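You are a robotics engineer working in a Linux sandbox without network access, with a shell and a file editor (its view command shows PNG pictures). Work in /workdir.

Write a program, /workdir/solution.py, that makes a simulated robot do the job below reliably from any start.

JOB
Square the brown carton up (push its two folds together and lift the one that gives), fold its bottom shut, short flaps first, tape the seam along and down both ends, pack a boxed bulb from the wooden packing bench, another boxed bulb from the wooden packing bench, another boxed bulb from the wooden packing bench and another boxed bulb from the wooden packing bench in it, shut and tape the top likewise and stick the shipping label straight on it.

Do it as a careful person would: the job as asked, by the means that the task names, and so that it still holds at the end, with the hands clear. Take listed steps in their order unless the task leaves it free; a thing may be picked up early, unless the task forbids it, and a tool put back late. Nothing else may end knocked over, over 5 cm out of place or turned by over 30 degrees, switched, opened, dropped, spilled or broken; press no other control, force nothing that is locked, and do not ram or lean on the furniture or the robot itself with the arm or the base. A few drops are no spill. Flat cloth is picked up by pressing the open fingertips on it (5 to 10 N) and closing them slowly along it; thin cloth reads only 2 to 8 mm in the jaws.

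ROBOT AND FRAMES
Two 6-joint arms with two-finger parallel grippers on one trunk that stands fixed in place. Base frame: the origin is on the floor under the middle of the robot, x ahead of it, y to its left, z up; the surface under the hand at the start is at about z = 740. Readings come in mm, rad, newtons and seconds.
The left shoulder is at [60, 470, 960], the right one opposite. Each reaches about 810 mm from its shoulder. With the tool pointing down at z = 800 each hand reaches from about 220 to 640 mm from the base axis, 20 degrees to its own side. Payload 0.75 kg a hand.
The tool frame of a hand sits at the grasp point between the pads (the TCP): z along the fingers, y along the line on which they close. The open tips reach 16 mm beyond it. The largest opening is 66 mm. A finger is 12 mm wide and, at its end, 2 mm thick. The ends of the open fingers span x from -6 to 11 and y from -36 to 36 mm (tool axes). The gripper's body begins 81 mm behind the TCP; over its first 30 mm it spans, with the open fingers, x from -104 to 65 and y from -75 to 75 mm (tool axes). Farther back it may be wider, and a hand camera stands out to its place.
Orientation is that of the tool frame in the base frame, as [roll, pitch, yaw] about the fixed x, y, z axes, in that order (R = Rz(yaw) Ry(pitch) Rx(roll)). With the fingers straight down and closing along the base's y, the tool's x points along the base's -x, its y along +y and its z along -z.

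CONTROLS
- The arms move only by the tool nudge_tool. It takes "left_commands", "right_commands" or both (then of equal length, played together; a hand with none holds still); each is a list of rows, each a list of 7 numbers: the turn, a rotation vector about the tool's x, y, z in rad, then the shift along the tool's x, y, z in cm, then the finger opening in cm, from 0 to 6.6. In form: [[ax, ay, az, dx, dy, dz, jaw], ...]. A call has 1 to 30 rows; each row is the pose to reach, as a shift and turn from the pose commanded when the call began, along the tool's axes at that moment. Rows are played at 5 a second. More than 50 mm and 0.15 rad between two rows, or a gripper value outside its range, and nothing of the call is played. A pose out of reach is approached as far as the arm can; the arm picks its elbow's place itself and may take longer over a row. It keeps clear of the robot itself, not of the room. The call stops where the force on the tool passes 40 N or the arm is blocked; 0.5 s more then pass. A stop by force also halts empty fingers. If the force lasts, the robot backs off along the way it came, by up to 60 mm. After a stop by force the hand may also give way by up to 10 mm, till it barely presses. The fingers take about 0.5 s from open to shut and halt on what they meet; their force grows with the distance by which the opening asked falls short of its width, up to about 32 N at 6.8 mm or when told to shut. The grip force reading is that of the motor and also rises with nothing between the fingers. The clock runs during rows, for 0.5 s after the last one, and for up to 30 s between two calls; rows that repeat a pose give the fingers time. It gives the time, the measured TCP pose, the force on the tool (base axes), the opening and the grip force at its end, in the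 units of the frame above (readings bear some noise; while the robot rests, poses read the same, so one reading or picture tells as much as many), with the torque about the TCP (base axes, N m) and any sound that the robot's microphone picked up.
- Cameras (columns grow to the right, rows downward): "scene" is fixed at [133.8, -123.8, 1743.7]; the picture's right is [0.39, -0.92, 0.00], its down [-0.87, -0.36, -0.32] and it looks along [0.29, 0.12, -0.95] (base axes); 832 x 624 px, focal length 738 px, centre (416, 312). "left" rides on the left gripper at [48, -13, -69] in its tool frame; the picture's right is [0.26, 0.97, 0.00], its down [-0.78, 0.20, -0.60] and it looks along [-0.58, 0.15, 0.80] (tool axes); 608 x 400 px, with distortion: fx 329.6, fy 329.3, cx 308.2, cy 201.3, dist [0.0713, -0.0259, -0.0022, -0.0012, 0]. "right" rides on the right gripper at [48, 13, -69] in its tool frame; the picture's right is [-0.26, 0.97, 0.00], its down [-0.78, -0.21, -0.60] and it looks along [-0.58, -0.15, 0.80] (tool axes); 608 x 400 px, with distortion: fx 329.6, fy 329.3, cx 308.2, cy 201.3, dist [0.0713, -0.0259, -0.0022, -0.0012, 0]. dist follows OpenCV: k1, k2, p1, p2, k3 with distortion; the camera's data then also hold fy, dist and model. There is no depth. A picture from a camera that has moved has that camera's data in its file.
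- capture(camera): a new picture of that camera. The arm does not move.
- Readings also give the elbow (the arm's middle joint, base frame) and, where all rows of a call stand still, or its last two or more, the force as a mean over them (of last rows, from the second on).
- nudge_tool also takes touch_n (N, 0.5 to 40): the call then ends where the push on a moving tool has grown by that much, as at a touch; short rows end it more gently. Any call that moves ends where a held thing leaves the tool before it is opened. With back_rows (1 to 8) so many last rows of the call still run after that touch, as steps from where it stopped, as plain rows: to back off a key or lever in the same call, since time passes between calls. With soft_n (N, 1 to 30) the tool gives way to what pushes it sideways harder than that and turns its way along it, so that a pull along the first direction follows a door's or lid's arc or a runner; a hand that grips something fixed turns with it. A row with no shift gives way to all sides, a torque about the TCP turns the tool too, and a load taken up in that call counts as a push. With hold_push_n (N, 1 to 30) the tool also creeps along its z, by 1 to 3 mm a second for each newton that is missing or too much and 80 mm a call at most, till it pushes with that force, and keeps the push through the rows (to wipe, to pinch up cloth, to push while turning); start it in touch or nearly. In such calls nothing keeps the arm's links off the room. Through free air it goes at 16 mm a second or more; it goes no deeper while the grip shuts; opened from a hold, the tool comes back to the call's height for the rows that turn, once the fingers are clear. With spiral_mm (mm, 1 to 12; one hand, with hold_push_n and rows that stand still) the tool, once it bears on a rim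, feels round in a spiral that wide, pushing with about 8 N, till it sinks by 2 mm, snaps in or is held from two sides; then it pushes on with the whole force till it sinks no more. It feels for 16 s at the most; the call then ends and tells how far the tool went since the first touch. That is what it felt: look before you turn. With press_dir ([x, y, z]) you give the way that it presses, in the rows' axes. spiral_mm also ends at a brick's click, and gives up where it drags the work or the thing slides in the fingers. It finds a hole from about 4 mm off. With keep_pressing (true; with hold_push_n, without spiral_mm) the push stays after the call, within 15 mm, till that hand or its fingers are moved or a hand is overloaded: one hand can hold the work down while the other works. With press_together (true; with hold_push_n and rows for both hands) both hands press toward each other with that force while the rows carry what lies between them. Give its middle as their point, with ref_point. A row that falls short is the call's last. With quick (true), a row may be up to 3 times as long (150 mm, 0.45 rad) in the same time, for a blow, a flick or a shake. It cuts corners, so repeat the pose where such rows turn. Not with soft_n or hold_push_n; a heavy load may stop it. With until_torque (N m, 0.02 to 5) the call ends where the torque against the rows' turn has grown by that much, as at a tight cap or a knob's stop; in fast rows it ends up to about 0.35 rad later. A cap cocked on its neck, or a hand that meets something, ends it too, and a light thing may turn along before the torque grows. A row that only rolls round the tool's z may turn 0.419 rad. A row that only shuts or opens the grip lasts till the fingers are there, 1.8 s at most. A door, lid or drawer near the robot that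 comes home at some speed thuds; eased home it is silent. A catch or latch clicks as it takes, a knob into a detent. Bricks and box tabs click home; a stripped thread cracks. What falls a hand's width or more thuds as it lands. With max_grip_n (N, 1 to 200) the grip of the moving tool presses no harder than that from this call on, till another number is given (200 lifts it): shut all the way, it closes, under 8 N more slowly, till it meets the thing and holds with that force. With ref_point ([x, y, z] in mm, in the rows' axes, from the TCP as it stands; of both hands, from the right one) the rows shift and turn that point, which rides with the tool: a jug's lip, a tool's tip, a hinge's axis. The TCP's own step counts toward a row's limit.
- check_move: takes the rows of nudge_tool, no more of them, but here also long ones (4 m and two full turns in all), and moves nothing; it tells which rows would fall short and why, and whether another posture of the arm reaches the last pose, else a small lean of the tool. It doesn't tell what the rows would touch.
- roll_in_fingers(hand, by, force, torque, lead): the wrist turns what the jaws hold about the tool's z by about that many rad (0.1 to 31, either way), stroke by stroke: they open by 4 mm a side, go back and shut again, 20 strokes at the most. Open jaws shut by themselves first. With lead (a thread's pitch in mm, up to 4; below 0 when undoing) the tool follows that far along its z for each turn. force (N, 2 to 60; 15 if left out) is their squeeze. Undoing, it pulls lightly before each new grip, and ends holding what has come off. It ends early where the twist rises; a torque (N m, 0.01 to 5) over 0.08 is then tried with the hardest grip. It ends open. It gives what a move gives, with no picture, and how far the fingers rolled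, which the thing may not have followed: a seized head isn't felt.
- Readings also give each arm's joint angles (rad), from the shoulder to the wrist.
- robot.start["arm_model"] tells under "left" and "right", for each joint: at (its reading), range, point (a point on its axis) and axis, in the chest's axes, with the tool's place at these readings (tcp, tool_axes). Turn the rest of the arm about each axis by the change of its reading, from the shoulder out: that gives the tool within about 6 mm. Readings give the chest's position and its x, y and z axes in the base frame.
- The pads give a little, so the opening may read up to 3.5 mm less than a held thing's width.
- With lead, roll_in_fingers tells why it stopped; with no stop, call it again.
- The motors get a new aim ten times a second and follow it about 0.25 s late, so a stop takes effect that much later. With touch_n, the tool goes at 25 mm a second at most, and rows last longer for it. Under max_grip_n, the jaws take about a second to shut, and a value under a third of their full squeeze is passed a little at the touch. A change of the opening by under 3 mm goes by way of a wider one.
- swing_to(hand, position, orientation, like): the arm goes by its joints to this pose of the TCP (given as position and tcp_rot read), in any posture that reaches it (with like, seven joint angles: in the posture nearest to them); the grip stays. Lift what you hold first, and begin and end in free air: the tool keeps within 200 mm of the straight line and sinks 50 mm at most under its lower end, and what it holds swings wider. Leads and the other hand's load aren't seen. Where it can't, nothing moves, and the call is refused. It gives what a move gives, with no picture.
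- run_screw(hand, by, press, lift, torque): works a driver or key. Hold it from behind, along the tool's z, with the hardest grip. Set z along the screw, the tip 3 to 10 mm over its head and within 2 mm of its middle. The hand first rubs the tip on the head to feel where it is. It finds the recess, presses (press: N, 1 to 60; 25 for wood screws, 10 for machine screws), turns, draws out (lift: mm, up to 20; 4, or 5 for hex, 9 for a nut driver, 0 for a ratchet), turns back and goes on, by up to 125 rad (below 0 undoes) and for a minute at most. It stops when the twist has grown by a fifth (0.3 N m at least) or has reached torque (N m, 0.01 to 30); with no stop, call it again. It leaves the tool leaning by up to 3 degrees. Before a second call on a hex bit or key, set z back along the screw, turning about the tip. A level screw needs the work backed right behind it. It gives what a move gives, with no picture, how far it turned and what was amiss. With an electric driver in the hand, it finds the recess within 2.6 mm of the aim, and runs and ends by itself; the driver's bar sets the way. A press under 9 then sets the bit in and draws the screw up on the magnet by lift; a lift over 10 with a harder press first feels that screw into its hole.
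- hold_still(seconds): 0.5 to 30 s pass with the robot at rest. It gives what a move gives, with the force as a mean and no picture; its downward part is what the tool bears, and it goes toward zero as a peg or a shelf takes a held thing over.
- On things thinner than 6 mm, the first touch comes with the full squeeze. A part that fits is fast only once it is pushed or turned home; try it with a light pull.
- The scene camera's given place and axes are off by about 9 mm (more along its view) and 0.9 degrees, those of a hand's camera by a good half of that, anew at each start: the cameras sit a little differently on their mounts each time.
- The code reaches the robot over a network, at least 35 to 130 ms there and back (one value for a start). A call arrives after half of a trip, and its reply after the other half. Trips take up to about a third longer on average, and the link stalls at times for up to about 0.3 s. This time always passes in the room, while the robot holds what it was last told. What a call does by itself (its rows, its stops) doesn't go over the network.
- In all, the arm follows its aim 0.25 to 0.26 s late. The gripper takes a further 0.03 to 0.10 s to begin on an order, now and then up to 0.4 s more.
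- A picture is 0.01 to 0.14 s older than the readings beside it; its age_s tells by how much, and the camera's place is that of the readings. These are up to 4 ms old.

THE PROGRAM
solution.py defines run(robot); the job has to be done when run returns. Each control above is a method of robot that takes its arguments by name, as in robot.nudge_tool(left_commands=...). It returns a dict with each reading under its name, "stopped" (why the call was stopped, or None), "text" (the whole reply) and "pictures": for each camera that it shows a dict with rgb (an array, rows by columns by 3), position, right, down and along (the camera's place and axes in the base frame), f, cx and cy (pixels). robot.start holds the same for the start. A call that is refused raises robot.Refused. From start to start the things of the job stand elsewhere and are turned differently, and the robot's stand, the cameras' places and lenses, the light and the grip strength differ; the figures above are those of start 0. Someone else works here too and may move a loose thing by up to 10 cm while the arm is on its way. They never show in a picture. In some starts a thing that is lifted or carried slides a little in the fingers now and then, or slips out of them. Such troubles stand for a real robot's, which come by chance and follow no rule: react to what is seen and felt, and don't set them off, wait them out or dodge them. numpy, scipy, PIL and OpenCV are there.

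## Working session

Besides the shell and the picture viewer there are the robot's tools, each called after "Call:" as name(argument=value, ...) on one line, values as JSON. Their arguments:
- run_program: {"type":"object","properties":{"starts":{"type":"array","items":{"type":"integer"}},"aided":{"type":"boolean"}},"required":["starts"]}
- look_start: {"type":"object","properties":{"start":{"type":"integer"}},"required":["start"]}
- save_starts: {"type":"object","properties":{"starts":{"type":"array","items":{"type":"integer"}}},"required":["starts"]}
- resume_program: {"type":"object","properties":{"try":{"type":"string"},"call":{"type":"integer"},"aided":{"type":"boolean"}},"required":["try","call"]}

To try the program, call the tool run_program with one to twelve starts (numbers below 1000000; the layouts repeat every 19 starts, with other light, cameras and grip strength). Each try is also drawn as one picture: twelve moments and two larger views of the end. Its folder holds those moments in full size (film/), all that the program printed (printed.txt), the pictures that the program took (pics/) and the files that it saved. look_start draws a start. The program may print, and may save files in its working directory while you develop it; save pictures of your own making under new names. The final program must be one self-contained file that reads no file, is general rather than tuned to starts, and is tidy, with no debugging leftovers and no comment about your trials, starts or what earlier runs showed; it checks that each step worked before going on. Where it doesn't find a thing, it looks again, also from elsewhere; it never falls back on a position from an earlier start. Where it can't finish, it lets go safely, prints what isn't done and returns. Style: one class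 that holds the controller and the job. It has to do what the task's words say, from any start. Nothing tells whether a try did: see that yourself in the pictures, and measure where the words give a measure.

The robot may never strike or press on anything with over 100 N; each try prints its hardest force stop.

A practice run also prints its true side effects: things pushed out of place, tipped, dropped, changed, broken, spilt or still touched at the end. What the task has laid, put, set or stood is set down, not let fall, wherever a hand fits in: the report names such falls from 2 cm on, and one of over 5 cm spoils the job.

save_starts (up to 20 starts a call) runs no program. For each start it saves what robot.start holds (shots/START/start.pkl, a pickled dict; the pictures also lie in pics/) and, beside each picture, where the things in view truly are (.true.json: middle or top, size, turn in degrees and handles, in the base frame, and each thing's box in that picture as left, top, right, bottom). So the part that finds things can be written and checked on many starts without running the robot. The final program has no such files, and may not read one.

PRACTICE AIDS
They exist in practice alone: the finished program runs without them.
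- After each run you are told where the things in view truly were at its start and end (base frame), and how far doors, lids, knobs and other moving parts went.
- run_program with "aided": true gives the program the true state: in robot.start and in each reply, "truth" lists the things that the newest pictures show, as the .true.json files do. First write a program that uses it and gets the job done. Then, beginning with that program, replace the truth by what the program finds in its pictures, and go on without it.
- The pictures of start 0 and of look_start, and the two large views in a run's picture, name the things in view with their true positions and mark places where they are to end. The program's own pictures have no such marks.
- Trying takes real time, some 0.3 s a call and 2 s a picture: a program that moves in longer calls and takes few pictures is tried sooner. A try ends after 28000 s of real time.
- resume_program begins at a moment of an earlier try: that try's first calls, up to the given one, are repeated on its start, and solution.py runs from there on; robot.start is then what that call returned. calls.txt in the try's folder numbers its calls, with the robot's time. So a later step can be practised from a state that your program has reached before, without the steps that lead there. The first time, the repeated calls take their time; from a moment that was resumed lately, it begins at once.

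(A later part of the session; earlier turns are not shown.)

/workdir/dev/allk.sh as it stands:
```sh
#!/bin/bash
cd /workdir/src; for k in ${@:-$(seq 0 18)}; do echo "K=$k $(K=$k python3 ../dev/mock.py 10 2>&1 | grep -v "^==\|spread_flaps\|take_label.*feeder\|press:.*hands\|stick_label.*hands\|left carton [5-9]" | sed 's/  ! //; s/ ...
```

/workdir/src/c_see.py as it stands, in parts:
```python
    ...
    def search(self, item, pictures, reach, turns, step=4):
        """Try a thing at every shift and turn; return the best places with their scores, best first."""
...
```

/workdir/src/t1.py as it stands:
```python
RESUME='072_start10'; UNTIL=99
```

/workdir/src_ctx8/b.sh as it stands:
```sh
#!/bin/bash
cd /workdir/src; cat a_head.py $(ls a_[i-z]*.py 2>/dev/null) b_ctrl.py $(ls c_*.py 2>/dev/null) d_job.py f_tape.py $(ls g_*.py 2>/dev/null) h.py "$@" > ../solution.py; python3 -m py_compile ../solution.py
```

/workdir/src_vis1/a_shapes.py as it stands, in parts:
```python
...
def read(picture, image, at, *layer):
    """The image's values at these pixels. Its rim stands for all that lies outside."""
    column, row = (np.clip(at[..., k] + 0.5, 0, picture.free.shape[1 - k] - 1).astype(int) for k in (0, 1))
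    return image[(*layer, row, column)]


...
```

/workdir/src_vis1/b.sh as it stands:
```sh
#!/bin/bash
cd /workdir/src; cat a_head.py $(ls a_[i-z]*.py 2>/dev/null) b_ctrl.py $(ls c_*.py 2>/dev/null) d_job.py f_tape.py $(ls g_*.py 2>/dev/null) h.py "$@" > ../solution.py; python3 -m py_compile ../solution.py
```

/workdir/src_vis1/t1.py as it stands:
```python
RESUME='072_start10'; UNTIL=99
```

```bash
cd /workdir/src; echo "RESUME=None; UNTIL=99; MAXRETREAT=4" > t1.py; ./b.sh t1.py; ../dev/allk.sh 1 3 16; cat > ../dev/sm.py <<'E'
import sys,glob,re
# anomalies of a run
for d in sorted(glob.glob(f'/workdir/runs/{sys.argv[1]}_*')):
    if len(sys.argv)>2 and d.split('start')[1] not in sys.argv[2:]: continue
    L=open(d+'/log.txt').read().split('\n'); print('#',d.split('/')[-1]); step=''; first=True
    for l in L:
        if l.startswith('=='):
            step=l.split()[1]; first=True
            if 'end' in l.split()[1]: print(l)
            continue
        m=re.search(r'fit ([\d.]+)',l); bad=False
        if l.startswith(('RETREAT','FAILED','ABORT')) or 'STOP' in l or '>>' in l and l.strip()!='>> heard: snap' or 'fits' in l or 'shows False' in l or 'hand False' in l or 'UNREACH' in l or re.match(r't\d',l): bad=True
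        if 'confirm' in l and (float(m[1])<.78 or float(l.split()[-1])<.78): bad=True
        if 'locate' in l:
            if first and float(m[1])<.64: bad=True
            first=False
        else: first=True
        if 'hover' in l:
            w=l.replace('[',' ').replace(']',' ').split()
            if float(w[6])>float(w[2])+2: bad=True
        if bad: print(' ',step,l.strip().replace('<run_path>.Mishap: ','')[:170])
E
```

```text
K=1 square:1045 Lb 5; Lb 5|   tape shows True|carry:1072 Rjoints [ 0.43  0.08  1.45  0.96  0.27 -0.69] [0.8  0.75 2.33 2.78 1.4  1.9 ]|carry:1073 Lb 9; Lb 5|carry:1074 Lb 5|   tape shows True|take_label:1347 Ljoints [ 0.92  1.19  0.69 -1.16  1.12  0.12] [ 0.92  1.19  0.69 -1.16  1.12  0.12]|take_label:1348 Ljoints [ 0.9   1.14  0.65 -1.16  1.12  0.02] [ 0.91  1.18  0.68 -1.13  1.14  0.1 ]|mock done 365 calls 1049 s|
K=3    tape shows True|carry:1072 Rjoints [ 0.43  0.08  1.45  0.96  0.27 -0.69] [0.8  0.75 2.33 2.78 1.4  1.9 ]|   tape shows True|mock done 365 calls 1031 s|
K=16 square:1045 Lb 5; Lb 5|   tape shows True|carry:1072 Rjoints [ 0.43  0.08  1.45  0.96  0.27 -0.69] [0.8  0.75 2.33 2.78 1.4  1.9 ]|carry:1073 Lb 9; Lb 5|carry:1074 Lb 5|   tape shows True|take_label:1347 Ljoints [ 0.91  1.16  0.73 -1.16  1.2   0.18] [ 0.91  1.16  0.73 -1.16  1.2   0.18]|mock done 365 calls 1053 s|
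```

Call:
run_program(starts=[0,1,3,6,9,14,16,17], aided=true)

```text
start 0: the program ran to its end; ended at 442 s after 250 calls; force stops 0; side effects: none; picture: runs/076_start0/film.png
truly, at the start (base frame, mm): boxed bulb middle [303.0, 70.0, 764.0], turned 3.0 degrees; brown carton inside top [340.0, -140.0, 823.0], turned -90.0 degrees; boxed bulb middle [407.0, 20.0, 764.0], turned 178.0 degrees; boxed bulb middle [435.0, 164.0, 764.0], turned 5.0 degrees; boxed bulb middle [309.0, 165.0, 764.0], turned -4.0 degrees; shipping label middle [575.0, 115.0, 815.0], turned -90.0 degrees; brown carton left wall middle [390.0, -100.0, 748.0], turned to 2.0 degrees (shut 90.0, open 0.0); brown carton back wall middle [390.0, -300.0, 751.0], turned to 178.0 degrees (shut 90.0, open 0.0); brown carton front bottom flap middle [294.0, -140.0, 742.0], turned to 0.0 degrees (shut 90.0, open 0.0); brown carton left bottom flap middle [298.0, -100.0, 748.0], turned to 0.0 degrees (shut 90.0, open 0.0); brown carton front top flap middle [486.0, -140.0, 742.0], turned to 0.0 degrees (shut 90.0, open 0.0); brown carton back bottom flap middle [294.0, -300.0, 751.0], turned to 0.0 degrees (shut 90.0, open 0.0); brown carton left top flap middle [482.0, -100.0, 748.0], turned to 0.0 degrees (shut 90.0, open 0.0); brown carton back top flap middle [486.0, -300.0, 751.0], turned to 0.0 degrees (shut 90.0, open 0.0); label feeder middle [601.0, 115.0, 777.0], turned -90.0 degrees; carton leaflet middle [642.0, -190.0, 873.0], turned -90.0 degrees
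truly, at the end (base frame, mm): brown carton middle [315.0, 13.0, 861.0], turned -89.0 degrees; boxed bulb middle [276.0, 341.0, 764.0], turned 91.0 degrees; brown carton inside top [365.0, 14.0, 942.0], turned -89.0 degrees; boxed bulb middle [349.0, 338.0, 764.0], turned 91.0 degrees; boxed bulb middle [422.0, 340.0, 764.0], turned 91.0 degrees; boxed bulb middle [494.0, 341.0, 764.0], turned -89.0 degrees; shipping label middle [575.0, 115.0, 815.0], turned -90.0 degrees; brown carton left bottom flap middle [344.0, 134.0, 981.0], turned to 1.2 degrees (shut 90.0, open 0.0); brown carton right bottom flap middle [348.0, -110.0, 980.0], turned to -1.3 degrees (shut 90.0, open 0.0); brown carton left wall middle [386.0, 135.0, 898.0], turned to 89.1 degrees (shut 90.0, open 0.0); brown carton right wall middle [390.0, -108.0, 898.0], turned to 89.1 degrees (shut 90.0, open 0.0); brown carton back bottom flap middle [418.0, 13.0, 1021.0], turned to -0.3 degrees (shut 90.0, open 0.0); brown carton front bottom flap middle [272.0, 13.0, 948.0], turned to 1.2 degrees (shut 90.0, open 0.0); brown carton back wall middle [461.0, 13.0, 935.0], turned to 90.9 degrees (shut 90.0, open 0.0); brown carton left top flap middle [427.0, 129.0, 816.0], turned to 9.6 degrees (shut 90.0, open 0.0); brown carton right top flap middle [431.0, -108.0, 815.0], turned to 0.1 degrees (shut 90.0, open 0.0)
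truly, parts that move: brown carton left wall turns from 90 (shut) to 0 (open) degrees: 2 at the start, 2 to 135 on the way, 89.1 at the end; brown carton back wall turns from 90 (shut) to 0 (open) degrees: 178 at the start, 45 to 178 on the way, 90.9 at the end; brown carton front bottom flap turns from 90 (shut) to 0 (open) degrees: 0 at the start, 0 to 4.3 on the way, 1.2 at the end; brown carton left bottom flap turns from 90 (shut) to 0 (open) degrees: 0 at the start, -0.1 to 2.4 on the way, 1.2 at the end; brown carton front top flap turns from 90 (shut) to 0 (open) degrees: 0 at the start, 0 to 2.3 on the way, 2.3 at the end; brown carton back bottom flap turns from 90 (shut) to 0 (open) degrees: 0 at the start, -0.3 to 0 on the way, -0.3 at the end; brown carton left top flap turns from 90 (shut) to 0 (open) degrees: 0 at the start, 0 to 23.3 on the way, 9.6 at the end; brown carton back top flap turns from 90 (shut) to 0 (open) degrees: 0 at the start, -16.2 to 0 on the way, -4.5 at the end
Trying to square the carton up: the arm was stopped
Trying to stand the carton on end: it is not to be seen
Trying to stand the carton on end: it is not to be seen
Trying to stand the carton on end: it is not to be seen
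Trying to stand the carton on end: it is not to be seen
ABORT SystemError('too many retreats')

start 1: the program ran to its end; ended at 779 s after 367 calls; force stops 0; side effects: none; picture: runs/076_start1/film.png
truly, at the start (base frame, mm): brown carton middle [443.0, -229.0, 742.0], turned -88.0 degrees; boxed bulb middle [332.0, 89.0, 764.0], turned 18.0 degrees; brown carton inside top [394.0, -230.0, 823.0], turned -88.0 degrees; boxed bulb middle [450.0, 80.0, 764.0], turned -3.0 degrees; boxed bulb middle [504.0, -9.0, 764.0], turned 21.0 degrees; boxed bulb middle [377.0, -29.0, 764.0], turned 5.0 degrees; shipping label middle [641.0, 73.0, 815.0], turned -73.0 degrees; brown carton front bottom flap middle [347.0, -232.0, 742.0], turned to 0.0 degrees (shut 90.0, open 0.0); brown carton left bottom flap middle [349.0, -192.0, 748.0], turned to 0.0 degrees (shut 90.0, open 0.0); brown carton left wall middle [442.0, -188.0, 748.0], turned to 2.0 degrees (shut 90.0, open 0.0); brown carton back bottom flap middle [353.0, -392.0, 751.0], turned to 0.0 degrees (shut 90.0, open 0.0); brown carton back wall middle [449.0, -388.0, 751.0], turned to 178.0 degrees (shut 90.0, open 0.0); brown carton left top flap middle [534.0, -185.0, 748.0], turned to 0.0 degrees (shut 90.0, open 0.0); brown carton front top flap middle [539.0, -225.0, 742.0], turned to 0.0 degrees (shut 90.0, open 0.0); brown carton back top flap middle [545.0, -385.0, 751.0], turned to 0.0 degrees (shut 90.0, open 0.0); carton leaflet middle [692.0, -240.0, 873.0], turned -90.0 degrees
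truly, at the end (base frame, mm): brown carton middle [301.0, -323.0, 742.0], turned -75.0 degrees; boxed bulb middle [287.0, 289.0, 764.0], turned 90.0 degrees; brown carton inside top [253.0, -336.0, 823.0], turned -75.0 degrees; boxed bulb middle [361.0, 288.0, 764.0], turned 90.0 degrees; boxed bulb middle [437.0, 284.0, 764.0], turned -90.0 degrees; boxed bulb middle [508.0, 289.0, 764.0], turned 90.0 degrees; shipping label middle [641.0, 73.0, 815.0], turned -73.0 degrees; brown carton back wall middle [301.0, -323.0, 905.0], turned to 90.1 degrees (shut 90.0, open 0.0); brown carton back bottom flap middle [247.0, -337.0, 865.0], turned to 90.2 degrees (shut 90.0, open 0.0); brown carton right wall middle [333.0, -440.0, 824.0], turned to 89.9 degrees (shut 90.0, open 0.0); brown carton back top flap middle [394.0, -297.0, 905.0], turned to 0.1 degrees (shut 90.0, open 0.0); brown carton right top flap middle [422.0, -415.0, 823.0], turned to 1.3 degrees (shut 90.0, open 0.0); brown carton front bottom flap middle [247.0, -337.0, 782.0], turned to 90.2 degrees (shut 90.0, open 0.0); brown carton left bottom flap middle [230.0, -258.0, 824.0], turned to 89.9 degrees (shut 90.0, open 0.0); brown carton left wall middle [269.0, -205.0, 824.0], turned to 89.9 degrees (shut 90.0, open 0.0); brown carton front top flap middle [394.0, -297.0, 745.0], turned to 4.0 degrees (shut 90.0, open 0.0)
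truly, parts that move: brown carton front bottom flap turns from 90 (shut) to 0 (open) degrees: 0 at the start, -0.2 to 90.3 on the way, 90.2 at the end; brown carton left bottom flap turns from 90 (shut) to 0 (open) degrees: 0 at the start, 0 to 95.8 on the way, 89.9 at the end; brown carton left wall turns from 90 (shut) to 0 (open) degrees: 2 at the start, 2 to 132.8 on the way, 89.9 at the end; brown carton back bottom flap turns from 90 (shut) to 0 (open) degrees: 0 at the start, -0.2 to 90.3 on the way, 90.2 at the end; brown carton back wall turns from 90 (shut) to 0 (open) degrees: 178 at the start, 47.2 to 178 on the way, 90.1 at the end; brown carton left top flap turns from 90 (shut) to 0 (open) degrees: 0 at the start, -1.1 to 0 on the way, -1.1 at the end; brown carton front top flap turns from 90 (shut) to 0 (open) degrees: 0 at the start, 0 to 4.6 on the way, 4 at the end; brown carton back top flap turns from 90 (shut) to 0 (open) degrees: 0 at the start, -0.6 to 1.2 on the way, 0.1 at the end
Trying to tape the bottom: it is not to be seen
Trying to tape the bottom: it is not to be seen
Trying to tape the bottom: it is not to be seen
Trying to tape the bottom: it is not to be seen

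start 3: the program ran to its end; ended at 875 s after 458 calls; force stops 0; side effects: tape gun is still touched; picture: runs/076_start3/film.png
truly, at the start (base frame, mm): brown carton middle [435.0, -98.0, 742.0], turned -97.0 degrees; boxed bulb middle [343.0, 114.0, 764.0], turned -3.0 degrees; brown carton inside top [386.0, -91.0, 823.0], turned -97.0 degrees; boxed bulb middle [484.0, 110.0, 764.0], turned -158.0 degrees; boxed bulb middle [476.0, 201.0, 764.0], turned 13.0 degrees; boxed bulb middle [336.0, 201.0, 764.0], turned 1.0 degrees; shipping label middle [662.0, 191.0, 815.0], turned -77.0 degrees; brown carton front bottom flap middle [340.0, -85.0, 742.0], turned to 0.0 degrees (shut 90.0, open 0.0); brown carton left bottom flap middle [349.0, -46.0, 748.0], turned to 0.0 degrees (shut 90.0, open 0.0); brown carton left wall middle [441.0, -58.0, 748.0], turned to 2.0 degrees (shut 90.0, open 0.0); brown carton back bottom flap middle [320.0, -244.0, 751.0], turned to 0.0 degrees (shut 90.0, open 0.0); brown carton back wall middle [415.0, -256.0, 751.0], turned to 178.0 degrees (shut 90.0, open 0.0); label feeder middle [688.0, 197.0, 777.0], turned -77.0 degrees; brown carton left top flap middle [532.0, -69.0, 748.0], turned to 0.0 degrees (shut 90.0, open 0.0); brown carton front top flap middle [531.0, -110.0, 742.0], turned to 0.0 degrees (shut 90.0, open 0.0); brown carton back top flap middle [511.0, -268.0, 751.0], turned to 0.0 degrees (shut 90.0, open 0.0)
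truly, at the end (base frame, mm): brown carton middle [335.0, -270.0, 876.0], turned -43.0 degrees; boxed bulb middle [289.0, 381.0, 764.0], turned 91.0 degrees; boxed bulb middle [361.0, 385.0, 764.0], turned 91.0 degrees; boxed bulb middle [436.0, 385.0, 764.0], turned 91.0 degrees; boxed bulb middle [508.0, 387.0, 764.0], turned -89.0 degrees; shipping label middle [662.0, 191.0, 815.0], turned -77.0 degrees; red tape gun middle [357.0, -525.0, 1110.0], turned 155.0 degrees; brown carton front bottom flap middle [357.0, -248.0, 958.0], turned to 50.3 degrees (shut 90.0, open 0.0); brown carton left bottom flap middle [333.0, -155.0, 930.0], turned to 87.1 degrees (shut 90.0, open 0.0); brown carton back bottom flap middle [426.0, -174.0, 958.0], turned to 50.3 degrees (shut 90.0, open 0.0); brown carton right bottom flap middle [450.0, -267.0, 930.0], turned to 87.1 degrees (shut 90.0, open 0.0); brown carton left wall middle [303.0, -127.0, 876.0], turned to 89.9 degrees (shut 90.0, open 0.0); brown carton back wall middle [448.0, -152.0, 876.0], turned to 90.1 degrees (shut 90.0, open 0.0); brown carton front top flap middle [335.0, -270.0, 780.0], turned to 0.6 degrees (shut 90.0, open 0.0); brown carton left top flap middle [303.0, -127.0, 784.0], turned to 0.0 degrees (shut 90.0, open 0.0); brown carton right top flap middle [480.0, -295.0, 784.0], turned to -0.0 degrees (shut 90.0, open 0.0)
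truly, parts that move: brown carton front bottom flap turns from 90 (shut) to 0 (open) degrees: 0 at the start, 0 to 90.3 on the way, 50.3 at the end; brown carton left bottom flap turns from 90 (shut) to 0 (open) degrees: 0 at the start, 0 to 96.2 on the way, 87.1 at the end; brown carton left wall turns from 90 (shut) to 0 (open) degrees: 2 at the start, 2 to 132.7 on the way, 89.9 at the end; brown carton back bottom flap turns from 90 (shut) to 0 (open) degrees: 0 at the start, 0 to 90.3 on the way, 50.3 at the end; brown carton back wall turns from 90 (shut) to 0 (open) degrees: 178 at the start, 47.3 to 178 on the way, 90.1 at the end; brown carton left top flap turns from 90 (shut) to 0 (open) degrees: 0 at the start, 0 to 0 on the way, 0 at the end; brown carton front top flap turns from 90 (shut) to 0 (open) degrees: 0 at the start, -0.5 to 3.2 on the way, 0.6 at the end; brown carton back top flap turns from 90 (shut) to 0 (open) degrees: 0 at the start, -1 to 0.7 on the way, 0.1 at the end
Trying to move the bulbs out of the way: it is not where it was
Trying to tape the bottom: the tape gun hangs askew in the fingers
Trying to tape the bottom: the tape gun hangs askew in the fingers
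Trying to tape the bottom: the tape gun hangs askew in the fingers
Trying to tape the bottom: the tape gun hangs askew in the fingers
ABORT SystemError('too many retreats')

start 6: the program ran to its end; ended at 382 s after 195 calls; force stops 1, the hardest at 40 N; side effects: none; picture: runs/076_start6/film.png
truly, at the start (base frame, mm): brown carton middle [376.0, -199.0, 742.0], turned -84.0 degrees; boxed bulb middle [496.0, 120.0, 764.0], turned -8.0 degrees; brown carton inside top [327.0, -204.0, 823.0], turned -84.0 degrees; boxed bulb middle [355.0, 16.0, 764.0], turned -24.0 degrees; boxed bulb middle [365.0, 162.0, 764.0], turned -30.0 degrees; boxed bulb middle [493.0, 8.0, 764.0], turned 116.0 degrees; shipping label middle [635.0, 73.0, 815.0], turned -95.0 degrees; brown carton left wall middle [372.0, -159.0, 748.0], turned to 2.0 degrees (shut 90.0, open 0.0); brown carton left bottom flap middle [280.0, -169.0, 748.0], turned to 0.0 degrees (shut 90.0, open 0.0); brown carton front bottom flap middle [280.0, -209.0, 742.0], turned to 0.0 degrees (shut 90.0, open 0.0); brown carton left top flap middle [463.0, -149.0, 748.0], turned to 0.0 degrees (shut 90.0, open 0.0); brown carton front top flap middle [472.0, -189.0, 742.0], turned to 0.0 degrees (shut 90.0, open 0.0); brown carton back wall middle [393.0, -358.0, 751.0], turned to 178.0 degrees (shut 90.0, open 0.0); brown carton back bottom flap middle [297.0, -368.0, 751.0], turned to 0.0 degrees (shut 90.0, open 0.0); brown carton back top flap middle [489.0, -348.0, 751.0], turned to 0.0 degrees (shut 90.0, open 0.0); brown carton right wall middle [397.0, -398.0, 745.0], turned to 2.0 degrees (shut 90.0, open 0.0)
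truly, at the end (base frame, mm): brown carton middle [399.0, -148.0, 742.0], turned -92.0 degrees; boxed bulb middle [290.0, 181.0, 764.0], turned 90.0 degrees; boxed bulb middle [363.0, 180.0, 764.0], turned 91.0 degrees; shipping label middle [635.0, 73.0, 815.0], turned -95.0 degrees; brown carton left wall middle [402.0, -39.0, 823.0], turned to 81.1 degrees (shut 90.0, open 0.0); brown carton right wall middle [395.0, -282.0, 822.0], turned to 81.1 degrees (shut 90.0, open 0.0); brown carton left bottom flap middle [310.0, -36.0, 823.0], turned to -0.0 degrees (shut 90.0, open 0.0); brown carton right bottom flap middle [303.0, -280.0, 822.0], turned to -0.0 degrees (shut 90.0, open 0.0); brown carton left top flap middle [494.0, -42.0, 823.0], turned to -0.0 degrees (shut 90.0, open 0.0); brown carton right top flap middle [487.0, -285.0, 822.0], turned to 0.3 degrees (shut 90.0, open 0.0); brown carton back wall middle [398.0, -173.0, 904.0], turned to 98.9 degrees (shut 90.0, open 0.0); brown carton back bottom flap middle [302.0, -170.0, 904.0], turned to 0.0 degrees (shut 90.0, open 0.0); brown carton back top flap middle [494.0, -176.0, 904.0], turned to 0.0 degrees (shut 90.0, open 0.0); brown carton front bottom flap middle [303.0, -146.0, 742.0], turned to 0.1 degrees (shut 90.0, open 0.0); label feeder middle [661.0, 70.0, 777.0], turned -95.0 degrees; carton leaflet middle [694.0, -246.0, 873.0], turned -91.0 degrees
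truly, parts that move: brown carton left wall turns from 90 (shut) to 0 (open) degrees: 2 at the start, 2 to 132 on the way, 81.1 at the end; brown carton left bottom flap turns from 90 (shut) to 0 (open) degrees: 0 at the start, 0 to 0 on the way, -0 at the end; brown carton front bottom flap turns from 90 (shut) to 0 (open) degrees: 0 at the start, 0 to 0.1 on the way, 0.1 at the end; brown carton left top flap turns from 90 (shut) to 0 (open) degrees: 0 at the start, 0 to 0 on the way, -0 at the end; brown carton front top flap turns from 90 (shut) to 0 (open) degrees: 0 at the start, 0 to 0.5 on the way, 0.5 at the end; brown carton back wall turns from 90 (shut) to 0 (open) degrees: 178 at the start, 48 to 178 on the way, 98.9 at the end; brown carton back bottom flap turns from 90 (shut) to 0 (open) degrees: 0 at the start, 0 to 0 on the way, 0 at the end; brown carton back top flap turns from 90 (shut) to 0 (open) degrees: 0 at the start, 0 to 0 on the way, 0 at the end
Trying to square the carton up: the arm was stopped
Trying to stand the carton on end: the carton is not where it was
Trying to stand the carton on end: the carton is not where it was
Trying to stand the carton on end: the carton is not where it was
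Trying to stand the carton on end: the carton is not where it was
ABORT SystemError('too many retreats')

start 9: the program ran to its end; ended at 749 s after 366 calls; force stops 0; side effects: none; picture: runs/076_start9/film.png
truly, at the start (base frame, mm): brown carton middle [405.0, -106.0, 742.0], turned -78.0 degrees; boxed bulb middle [484.0, 74.0, 764.0], turned 2.0 degrees; brown carton inside top [357.0, -116.0, 823.0], turned -78.0 degrees; boxed bulb middle [463.0, 151.0, 764.0], turned 1.0 degrees; boxed bulb middle [347.0, 85.0, 764.0], turned 9.0 degrees; boxed bulb middle [347.0, 188.0, 764.0], turned 23.0 degrees; shipping label middle [589.0, 141.0, 815.0], turned -89.0 degrees; brown carton left bottom flap middle [307.0, -86.0, 748.0], turned to 0.0 degrees (shut 90.0, open 0.0); brown carton front bottom flap middle [311.0, -126.0, 742.0], turned to 0.0 degrees (shut 90.0, open 0.0); brown carton left wall middle [397.0, -66.0, 748.0], turned to 2.0 degrees (shut 90.0, open 0.0); brown carton left top flap middle [487.0, -47.0, 748.0], turned to 0.0 degrees (shut 90.0, open 0.0); brown carton front top flap middle [500.0, -86.0, 742.0], turned to 0.0 degrees (shut 90.0, open 0.0); brown carton back bottom flap middle [345.0, -282.0, 751.0], turned to 0.0 degrees (shut 90.0, open 0.0); brown carton back wall middle [439.0, -262.0, 751.0], turned to 178.0 degrees (shut 90.0, open 0.0); brown carton back top flap middle [533.0, -242.0, 751.0], turned to 0.0 degrees (shut 90.0, open 0.0); label feeder middle [615.0, 141.0, 777.0], turned -89.0 degrees
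truly, at the end (base frame, mm): brown carton middle [275.0, -316.0, 742.0], turned -65.0 degrees; boxed bulb middle [291.0, 339.0, 764.0], turned 91.0 degrees; boxed bulb middle [365.0, 338.0, 764.0], turned 91.0 degrees; boxed bulb middle [438.0, 337.0, 764.0], turned 90.0 degrees; boxed bulb middle [512.0, 325.0, 784.0], turned -179.0 degrees; shipping label middle [589.0, 141.0, 815.0], turned -89.0 degrees; brown carton back wall middle [275.0, -316.0, 905.0], turned to 90.0 degrees (shut 90.0, open 0.0); brown carton back bottom flap middle [225.0, -339.0, 865.0], turned to 90.0 degrees (shut 90.0, open 0.0); brown carton right wall middle [326.0, -426.0, 824.0], turned to 90.0 degrees (shut 90.0, open 0.0); brown carton back top flap middle [363.0, -275.0, 905.0], turned to 0.7 degrees (shut 90.0, open 0.0); brown carton right top flap middle [410.0, -387.0, 823.0], turned to 1.3 degrees (shut 90.0, open 0.0); brown carton front bottom flap middle [225.0, -339.0, 782.0], turned to 90.0 degrees (shut 90.0, open 0.0); brown carton left wall middle [224.0, -205.0, 824.0], turned to 90.0 degrees (shut 90.0, open 0.0); brown carton front top flap middle [363.0, -275.0, 744.0], turned to 2.6 degrees (shut 90.0, open 0.0); brown carton left top flap middle [308.0, -167.0, 824.0], turned to 0.3 degrees (shut 90.0, open 0.0); red tape gun middle [612.0, -570.0, 769.0], turned 7.0 degrees
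truly, parts that move: brown carton left bottom flap turns from 90 (shut) to 0 (open) degrees: 0 at the start, 0 to 96.2 on the way, 89.8 at the end; brown carton front bottom flap turns from 90 (shut) to 0 (open) degrees: 0 at the start, 0 to 90.3 on the way, 90 at the end; brown carton left wall turns from 90 (shut) to 0 (open) degrees: 2 at the start, 2 to 135 on the way, 90 at the end; brown carton left top flap turns from 90 (shut) to 0 (open) degrees: 0 at the start, 0 to 1.3 on the way, 0.3 at the end; brown carton front top flap turns from 90 (shut) to 0 (open) degrees: 0 at the start, 0 to 2.7 on the way, 2.6 at the end; brown carton back bottom flap turns from 90 (shut) to 0 (open) degrees: 0 at the start, 0 to 90.3 on the way, 90 at the end; brown carton back wall turns from 90 (shut) to 0 (open) degrees: 178 at the start, 45 to 178 on the way, 90 at the end; brown carton back top flap turns from 90 (shut) to 0 (open) degrees: 0 at the start, -1.3 to 1 on the way, 0.7 at the end
Trying to tape the bottom: it is not to be seen
Trying to tape the bottom: it is not to be seen
Trying to tape the bottom: it is not to be seen
Getting clear: a pose is out of reach
Trying to tape the bottom: it is not to be seen
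Getting clear: a pose is out of reach

start 14: the program ran to its end; ended at 399 s after 219 calls; force stops 0; side effects: none; picture: runs/076_start14/film.png
truly, at the start (base frame, mm): brown carton middle [440.0, -90.0, 742.0], turned -90.0 degrees; boxed bulb middle [353.0, 120.0, 764.0], turned 3.0 degrees; brown carton inside top [390.0, -90.0, 823.0], turned -90.0 degrees; boxed bulb middle [536.0, 111.0, 764.0], turned -102.0 degrees; boxed bulb middle [485.0, 214.0, 764.0], turned 5.0 degrees; boxed bulb middle [359.0, 215.0, 764.0], turned -4.0 degrees; shipping label middle [625.0, 165.0, 815.0], turned -90.0 degrees; brown carton left bottom flap middle [348.0, -50.0, 748.0], turned to 0.0 degrees (shut 90.0, open 0.0); brown carton front bottom flap middle [344.0, -90.0, 742.0], turned to 0.0 degrees (shut 90.0, open 0.0); brown carton back bottom flap middle [344.0, -250.0, 751.0], turned to 0.0 degrees (shut 90.0, open 0.0); brown carton left wall middle [440.0, -50.0, 748.0], turned to 2.0 degrees (shut 90.0, open 0.0); brown carton back wall middle [440.0, -250.0, 751.0], turned to 178.0 degrees (shut 90.0, open 0.0); label feeder middle [651.0, 165.0, 777.0], turned -90.0 degrees; brown carton left top flap middle [532.0, -50.0, 748.0], turned to 0.0 degrees (shut 90.0, open 0.0); brown carton front top flap middle [536.0, -90.0, 742.0], turned to 0.0 degrees (shut 90.0, open 0.0); brown carton back top flap middle [536.0, -250.0, 751.0], turned to 0.0 degrees (shut 90.0, open 0.0)
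truly, at the end (base frame, mm): brown carton middle [403.0, -29.0, 742.0], turned -87.0 degrees; boxed bulb middle [290.0, 383.0, 764.0], turned 91.0 degrees; brown carton inside top [354.0, -32.0, 824.0], turned -87.0 degrees; boxed bulb middle [363.0, 383.0, 764.0], turned 91.0 degrees; boxed bulb middle [437.0, 383.0, 764.0], turned 91.0 degrees; boxed bulb middle [510.0, 383.0, 764.0], turned 90.0 degrees; shipping label middle [625.0, 165.0, 815.0], turned -90.0 degrees; brown carton left wall middle [401.0, 11.0, 749.0], turned to 2.0 degrees (shut 90.0, open 0.0); brown carton left bottom flap middle [309.0, 6.0, 748.0], turned to 0.5 degrees (shut 90.0, open 0.0); brown carton left top flap middle [493.0, 16.0, 749.0], turned to -1.0 degrees (shut 90.0, open 0.0); brown carton back wall middle [412.0, -189.0, 751.0], turned to 178.0 degrees (shut 90.0, open 0.0); brown carton front bottom flap middle [307.0, -35.0, 742.0], turned to -0.2 degrees (shut 90.0, open 0.0); brown carton front top flap middle [499.0, -24.0, 743.0], turned to 1.2 degrees (shut 90.0, open 0.0); brown carton back bottom flap middle [316.0, -194.0, 751.0], turned to 0.6 degrees (shut 90.0, open 0.0); brown carton back top flap middle [508.0, -183.0, 751.0], turned to 0.4 degrees (shut 90.0, open 0.0); red tape gun middle [474.0, -498.0, 769.0], turned 5.0 degrees
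truly, parts that move: brown carton left bottom flap turns from 90 (shut) to 0 (open) degrees: 0 at the start, -0.1 to 0.5 on the way, 0.5 at the end; brown carton front bottom flap turns from 90 (shut) to 0 (open) degrees: 0 at the start, -0.2 to 0.3 on the way, -0.2 at the end; brown carton back bottom flap turns from 90 (shut) to 0 (open) degrees: 0 at the start, 0 to 0.8 on the way, 0.6 at the end; brown carton left wall turns from 90 (shut) to 0 (open) degrees: 2 at the start, 2 to 2 on the way, 2 at the end; brown carton back wall turns from 90 (shut) to 0 (open) degrees: 178 at the start, 178 to 178 on the way, 178 at the end; brown carton left top flap turns from 90 (shut) to 0 (open) degrees: 0 at the start, -1 to 0.4 on the way, -1 at the end; brown carton front top flap turns from 90 (shut) to 0 (open) degrees: 0 at the start, -0.1 to 1.2 on the way, 1.2 at the end; brown carton back top flap turns from 90 (shut) to 0 (open) degrees: 0 at the start, 0 to 0.8 on the way, 0.4 at the end
Trying to move the bulbs out of the way: the bulb is not in the fingers
Trying to square the carton up: the arm was stopped
Trying to square the carton up: the arm was stopped
Trying to square the carton up: the arm was stopped
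Trying to square the carton up: the arm was stopped
ABORT SystemError('too many retreats')

start 16: the program ran to its end; ended at 385 s after 190 calls; force stops 0; side effects: none; picture: runs/076_start16/film.png
truly, at the start (base frame, mm): brown carton middle [416.0, -228.0, 742.0], turned -80.0 degrees; boxed bulb middle [362.0, 162.0, 764.0], turned 22.0 degrees; brown carton inside top [367.0, -237.0, 823.0], turned -80.0 degrees; boxed bulb middle [339.0, 10.0, 764.0], turned -18.0 degrees; boxed bulb middle [497.0, 162.0, 764.0], turned 4.0 degrees; boxed bulb middle [468.0, 17.0, 764.0], turned 167.0 degrees; shipping label middle [631.0, 99.0, 815.0], turned -67.0 degrees; brown carton left bottom flap middle [317.0, -205.0, 748.0], turned to 0.0 degrees (shut 90.0, open 0.0); brown carton front bottom flap middle [321.0, -245.0, 742.0], turned to 0.0 degrees (shut 90.0, open 0.0); brown carton left wall middle [409.0, -189.0, 748.0], turned to 2.0 degrees (shut 90.0, open 0.0); brown carton left top flap middle [500.0, -173.0, 748.0], turned to 0.0 degrees (shut 90.0, open 0.0); label feeder middle [655.0, 109.0, 777.0], turned -67.0 degrees; brown carton front top flap middle [510.0, -212.0, 742.0], turned to 0.0 degrees (shut 90.0, open 0.0); brown carton back bottom flap middle [349.0, -403.0, 751.0], turned to 0.0 degrees (shut 90.0, open 0.0)
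truly, at the end (base frame, mm): brown carton middle [394.0, -63.0, 742.0], turned -88.0 degrees; boxed bulb middle [271.0, 285.0, 764.0], turned 90.0 degrees; brown carton inside top [344.0, -65.0, 824.0], turned -88.0 degrees; boxed bulb middle [345.0, 285.0, 764.0], turned 90.0 degrees; boxed bulb middle [419.0, 285.0, 764.0], turned 90.0 degrees; boxed bulb middle [492.0, 286.0, 764.0], turned 90.0 degrees; shipping label middle [631.0, 99.0, 815.0], turned -67.0 degrees; brown carton right bottom flap middle [308.0, -266.0, 745.0], turned to 0.0 degrees (shut 90.0, open 0.0); brown carton back bottom flap middle [303.0, -226.0, 751.0], turned to 0.4 degrees (shut 90.0, open 0.0); brown carton right wall middle [400.0, -263.0, 745.0], turned to 2.0 degrees (shut 90.0, open 0.0); brown carton back wall middle [399.0, -223.0, 751.0], turned to 178.0 degrees (shut 90.0, open 0.0); brown carton right top flap middle [492.0, -260.0, 745.0], turned to -0.1 degrees (shut 90.0, open 0.0); brown carton back top flap middle [495.0, -220.0, 751.0], turned to 0.5 degrees (shut 90.0, open 0.0); red tape gun middle [556.0, -574.0, 769.0], turned -8.0 degrees; brown carton front bottom flap middle [298.0, -66.0, 742.0], turned to 0.1 degrees (shut 90.0, open 0.0)
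truly, parts that move: brown carton left bottom flap turns from 90 (shut) to 0 (open) degrees: 0 at the start, 0 to 0.3 on the way, 0.3 at the end; brown carton front bottom flap turns from 90 (shut) to 0 (open) degrees: 0 at the start, -0.1 to 0.2 on the way, 0.1 at the end; brown carton left wall turns from 90 (shut) to 0 (open) degrees: 2 at the start, 2 to 2 on the way, 2 at the end; brown carton left top flap turns from 90 (shut) to 0 (open) degrees: 0 at the start, 0 to 0.5 on the way, 0.5 at the end; brown carton front top flap turns from 90 (shut) to 0 (open) degrees: 0 at the start, -0.3 to 0.1 on the way, -0.2 at the end; brown carton back bottom flap turns from 90 (shut) to 0 (open) degrees: 0 at the start, 0 to 0.4 on the way, 0.4 at the end; brown carton right bottom flap turns from 90 (shut) to 0 (open) degrees: -0 at the start, -0.6 to 0.2 on the way, 0 at the end; brown carton back wall turns from 90 (shut) to 0 (open) degrees: 178 at the start, 178 to 178 on the way, 178 at the end
Trying to square the carton up: the arm was stopped
Trying to square the carton up: the carton is not where it was
Trying to square the carton up: the carton is not where it was
Trying to square the carton up: the arm was stopped

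start 17: the program ran to its end; ended at 748 s after 363 calls; force stops 0; side effects: none; picture: runs/076_start17/film.png
truly, at the start (base frame, mm): brown carton middle [402.0, -194.0, 742.0], turned -99.0 degrees; boxed bulb middle [477.0, 20.0, 764.0], turned -82.0 degrees; brown carton inside top [353.0, -186.0, 823.0], turned -99.0 degrees; boxed bulb middle [469.0, 205.0, 764.0], turned -20.0 degrees; boxed bulb middle [339.0, 158.0, 764.0], turned -6.0 degrees; boxed bulb middle [337.0, 81.0, 764.0], turned -7.0 degrees; shipping label middle [607.0, 145.0, 815.0], turned -65.0 degrees; brown carton left bottom flap middle [317.0, -140.0, 748.0], turned to 0.0 degrees (shut 90.0, open 0.0); brown carton front bottom flap middle [307.0, -179.0, 742.0], turned to 0.0 degrees (shut 90.0, open 0.0); brown carton left wall middle [409.0, -155.0, 748.0], turned to 2.0 degrees (shut 90.0, open 0.0); brown carton back bottom flap middle [282.0, -337.0, 751.0], turned to 0.0 degrees (shut 90.0, open 0.0); brown carton back wall middle [377.0, -352.0, 751.0], turned to 178.0 degrees (shut 90.0, open 0.0); brown carton left top flap middle [500.0, -169.0, 748.0], turned to 0.0 degrees (shut 90.0, open 0.0); brown carton front top flap middle [498.0, -209.0, 742.0], turned to 0.0 degrees (shut 90.0, open 0.0); brown carton back top flap middle [473.0, -367.0, 751.0], turned to 0.0 degrees (shut 90.0, open 0.0)
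truly, at the end (base frame, mm): brown carton middle [343.0, -347.0, 742.0], turned 1.0 degrees; boxed bulb middle [290.0, 342.0, 764.0], turned 90.0 degrees; boxed bulb middle [364.0, 341.0, 764.0], turned 90.0 degrees; boxed bulb middle [436.0, 343.0, 764.0], turned 90.0 degrees; boxed bulb middle [510.0, 341.0, 764.0], turned -89.0 degrees; shipping label middle [607.0, 145.0, 815.0], turned -65.0 degrees; brown carton back wall middle [343.0, -347.0, 905.0], turned to 90.1 degrees (shut 90.0, open 0.0); brown carton back bottom flap middle [344.0, -402.0, 865.0], turned to 90.1 degrees (shut 90.0, open 0.0); brown carton back top flap middle [341.0, -250.0, 905.0], turned to 1.0 degrees (shut 90.0, open 0.0); brown carton left wall middle [221.0, -349.0, 824.0], turned to 89.9 degrees (shut 90.0, open 0.0); brown carton left top flap middle [219.0, -256.0, 824.0], turned to -0.4 degrees (shut 90.0, open 0.0); brown carton right wall middle [465.0, -345.0, 824.0], turned to 89.9 degrees (shut 90.0, open 0.0); brown carton right top flap middle [462.0, -252.0, 823.0], turned to 1.3 degrees (shut 90.0, open 0.0); brown carton front top flap middle [341.0, -250.0, 743.0], turned to 1.2 degrees (shut 90.0, open 0.0); red tape gun middle [511.0, -612.0, 769.0], turned 40.0 degrees
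truly, parts that move: brown carton left bottom flap turns from 90 (shut) to 0 (open) degrees: 0 at the start, 0 to 96.1 on the way, 89.8 at the end; brown carton front bottom flap turns from 90 (shut) to 0 (open) degrees: 0 at the start, 0 to 90.3 on the way, 90.1 at the end; brown carton left wall turns from 90 (shut) to 0 (open) degrees: 2 at the start, 2 to 131.7 on the way, 89.9 at the end; brown carton back bottom flap turns from 90 (shut) to 0 (open) degrees: 0 at the start, 0 to 90.3 on the way, 90.1 at the end; brown carton back wall turns from 90 (shut) to 0 (open) degrees: 178 at the start, 48.3 to 178 on the way, 90.1 at the end; brown carton left top flap turns from 90 (shut) to 0 (open) degrees: 0 at the start, -0.4 to 0 on the way, -0.4 at the end; brown carton front top flap turns from 90 (shut) to 0 (open) degrees: 0 at the start, 0 to 2.3 on the way, 1.2 at the end; brown carton back top flap turns from 90 (shut) to 0 (open) degrees: 0 at the start, -0.5 to 1 on the way, 1 at the end
Trying to tape the bottom: the arm was stopped
Trying to tape the bottom: it is not to be seen
Getting clear: a pose is out of reach
Trying to tape the bottom: it is not to be seen
Getting clear: a pose is out of reach
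Trying to tape the bottom: it is not to be seen
Getting clear: a pose is out of reach
```

```bash
cd /workdir; python3 dev/sm.py 076
```

```text
# 076_start0
  0 fits [100 98 100 96 96 95 94]
  5 t234.7 square:1043 l [386 108 753] e[1 4 0] F[0 -1 0] j0.0 | r [402 -287 878] e[20 -132 -34] F[1 -1 1] j0.0
  5 STOP stopped in row 17 (right hand): the arm was blocked; the commanded pose is now the measured one
  5 RETREAT the arm was stopped ['square:1043', 'follow:560', 'play:1588', 'play:536']
  5 locate carton (398 -39 -0) z 822 d [13 -9] [5 0 0 0 0 0] fit 0.42 1107
  6 locate carton (365 14 0) z 876 d [-13 -1] [2 0 -9 21 -1 13] fit 0.46 1487
  6 RETREAT it is not to be seen ['see_carton:1441', 'find_carton:825', 'find:1623', 'find:813']
  6 locate carton (366 14 0) z 876 d [-12 -1] [2 0 -9 21 -1 -4] fit 0.46 1574
  6 RETREAT it is not to be seen ['see_carton:1441', 'find_carton:825', 'find:1623', 'find:813']
  6 locate carton (366 15 0) z 876 d [-12 0] [2 0 -9 20 -1 -4] fit 0.45 1578
  6 RETREAT it is not to be seen ['see_carton:1441', 'find_carton:825', 'find:1623', 'find:813']
  6 locate carton (366 14 0) z 876 d [-12 -1] [2 0 -9 20 -1 -4] fit 0.45 1560
  6 RETREAT it is not to be seen ['see_carton:1441', 'find_carton:825', 'find:1623', 'find:813']
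  6 ABORT SystemError('too many retreats')
# 076_start1
  0 fits [100 99 100 95 95 92 97]
  10 confirm gun_s (726 -604 29) d [ 0.3 -1.8] -0.2 fit 0.71 65 tint 1.0
  10 locate carton (351 -303 15) z 876 d [-36 -89] [0 0 90 90 90 90] fit 0.35 1336
  10 RETREAT it is not to be seen ['see_carton:1441', 'find_carton:825', 'find:1623', 'find:813']
  10 locate carton (352 -303 15) z 876 d [-36 -88] [0 0 90 90 90 90] fit 0.36 1308
  10 RETREAT it is not to be seen ['see_carton:1441', 'find_carton:825', 'find:1623', 'find:813']
  10 locate carton (352 -305 13) z 876 d [-36 -91] [0 0 90 90 90 90] fit 0.35 1291
  10 RETREAT it is not to be seen ['see_carton:1441', 'find_carton:825', 'find:1623', 'find:813']
  10 locate carton (352 -303 15) z 876 d [-36 -89] [0 0 90 90 90 90] fit 0.37 1310
  10 RETREAT it is not to be seen ['see_carton:1441', 'find_carton:825', 'find:1623', 'find:813']
  10 FAILED tape the bottom
# 076_start14
  0 fits [100 99 100 91 96 96 93]
  2 RETREAT the bulb is not in the fingers ['pick_bulb:929', 'check_bulb:936']
  5 t271.4 square:1043 l [402 109 753] e[2 5 0] F[-1 1 1] j0.0 | r [416 -286 878] e[19 -131 -34] F[1 1 1] j0.0
  5 STOP stopped in row 17 (right hand): the arm was blocked; the commanded pose is now the measured one
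  5 RETREAT the arm was stopped ['square:1043', 'follow:560', 'play:1588', 'play:536']
  5 locate carton (359 -24 -3) z 822 d [-40 6] [4 0 0 0 0 0] fit 0.39 1108
  5 t313.6 square:1043 l [399 106 753] e[0 2 0] F[-2 2 3] j0.0 | r [415 -288 877] e[18 -133 -35] F[1 1 1] j0.0
  5 STOP stopped in row 17 (right hand): the arm was blocked; the commanded pose is now the measured one
  5 RETREAT the arm was stopped ['square:1043', 'follow:560', 'play:1588', 'play:536']
  5 locate carton (416 -28 4) z 822 d [16 2] [6 0 0 0 0 0] fit 0.37 1124
  5 t355.7 square:1043 l [397 103 753] e[-3 -1 0] F[0 1 3] j0.0 | r [416 -291 873] e[19 -136 -39] F[1 0 2] j0.0
  5 STOP stopped in row 16 (right hand): the arm was blocked (hand on something outside); the commanded pose is now the measured one
  5 RETREAT the arm was stopped ['square:1043', 'follow:560', 'play:1588', 'play:536']
  5 locate carton (363 -2 -0) z 822 d [-37 28] [3 0 0 0 0 0] fit 0.32 1119
  5 t397.8 square:1043 l [395 102 753] e[-5 -2 0] F[0 0 2] j0.0 | r [416 -293 872] e[19 -137 -40] F[1 1 0] j0.0
  5 STOP stopped in row 16 (right hand): the arm was blocked (hand on something outside); the commanded pose is now the measured one
  5 RETREAT the arm was stopped ['square:1043', 'follow:560', 'play:1588', 'play:536']
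  5 ABORT SystemError('too many retreats')
# 076_start16
  0 fits [54 91 88 87 89 93 90]
  5 t268.2 square:1043 l [389 90 754] e[4 6 1] F[-1 2 2] j0.0 | r [400 -306 879] e[18 -131 -33] F[1 1 0] j0.0
  5 STOP stopped in row 17 (right hand): the arm was blocked; the commanded pose is now the measured one
  5 RETREAT the arm was stopped ['square:1043', 'follow:560', 'play:1588', 'play:536']
  5 locate carton (393 -59 0) z 822 d [8 -10] [5 0 0 0 0 0] fit 0.39 842
  5 RETREAT the carton is not where it was ['square:1035', 'unmoved:1635', 'unmoved:796']
  5 RETREAT the carton is not where it was ['square:1035', 'unmoved:1635', 'unmoved:796']
  5 t369.6 square:1043 l [389 90 753] e[4 6 0] F[0 1 0] j0.0 | r [399 -306 877] e[17 -131 -35] F[2 1 0] j0.0
  5 STOP stopped in row 17 (right hand): the arm was blocked; the commanded pose is now the measured one
  5 RETREAT the arm was stopped ['square:1043', 'follow:560', 'play:1588', 'play:536']
  5 FAILED square the carton up
# 076_start17
  0 fits [88 97 100 96 96 96 95]
  10 t474.8 take_gun:1207 r [466 -623 891] e[-102 -42 -78] F[1 0 0] j0.0
  10 STOP stopped in row 15 (right hand): the held thing left the tool; the commanded pose is now the measured one
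  10 RETREAT the arm was stopped ['tape:1325', 'take_gun:1207', 'move:1655', 'move:563', 'follow:560', 'play:1588', 'play:536']
  10 locate carton (347 -325 87) z 876 d [-55 -98] [0 0 90 90 90 90] fit 0.44 1155
  10 locate carton (345 -332 86) z 876 d [-57 -105] [0 0 90 90 90 90] fit 0.43 944
  10 RETREAT it is not to be seen ['see_carton:1441', 'find_carton:825', 'find:1623', 'find:813']
  10 UNREACHABLE left 1 2 [320 0 1121] [ 0.07 -0.18 -0.98] wrist 613.0
  10 locate carton (347 -325 87) z 876 d [-55 -98] [0 0 90 90 90 90] fit 0.44 1152
  10 RETREAT it is not to be seen ['see_carton:1441', 'find_carton:825', 'find:1623', 'find:813']
  10 UNREACHABLE left 1 2 [321 0 1122] [ 0.08 -0.19 -0.98] wrist 613.0
  10 locate carton (347 -324 87) z 876 d [-55 -98] [0 0 90 90 90 90] fit 0.44 1157
  10 RETREAT it is not to be seen ['see_carton:1441', 'find_carton:825', 'find:1623', 'find:813']
  10 UNREACHABLE left 1 2 [321 0 1122] [ 0.07 -0.18 -0.98] wrist 613.0
  10 FAILED tape the bottom
# 076_start3
  0 fits [99 99 99 96 97 96 96]
  3 confirm bulb_ (353 121 -180) d [10.6 10.1] 3.4 fit 0.31 52 tint 0.21Traceback (most recent call last):
  File "/workdir/dev/sm.py", line 13, in <module>
    if 'confirm' in l and (float(m[1])<.78 or float(l.split()[-1])<.78): bad=True
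                                 ~^^^
TypeError: 'NoneType' object is not subscriptable
```

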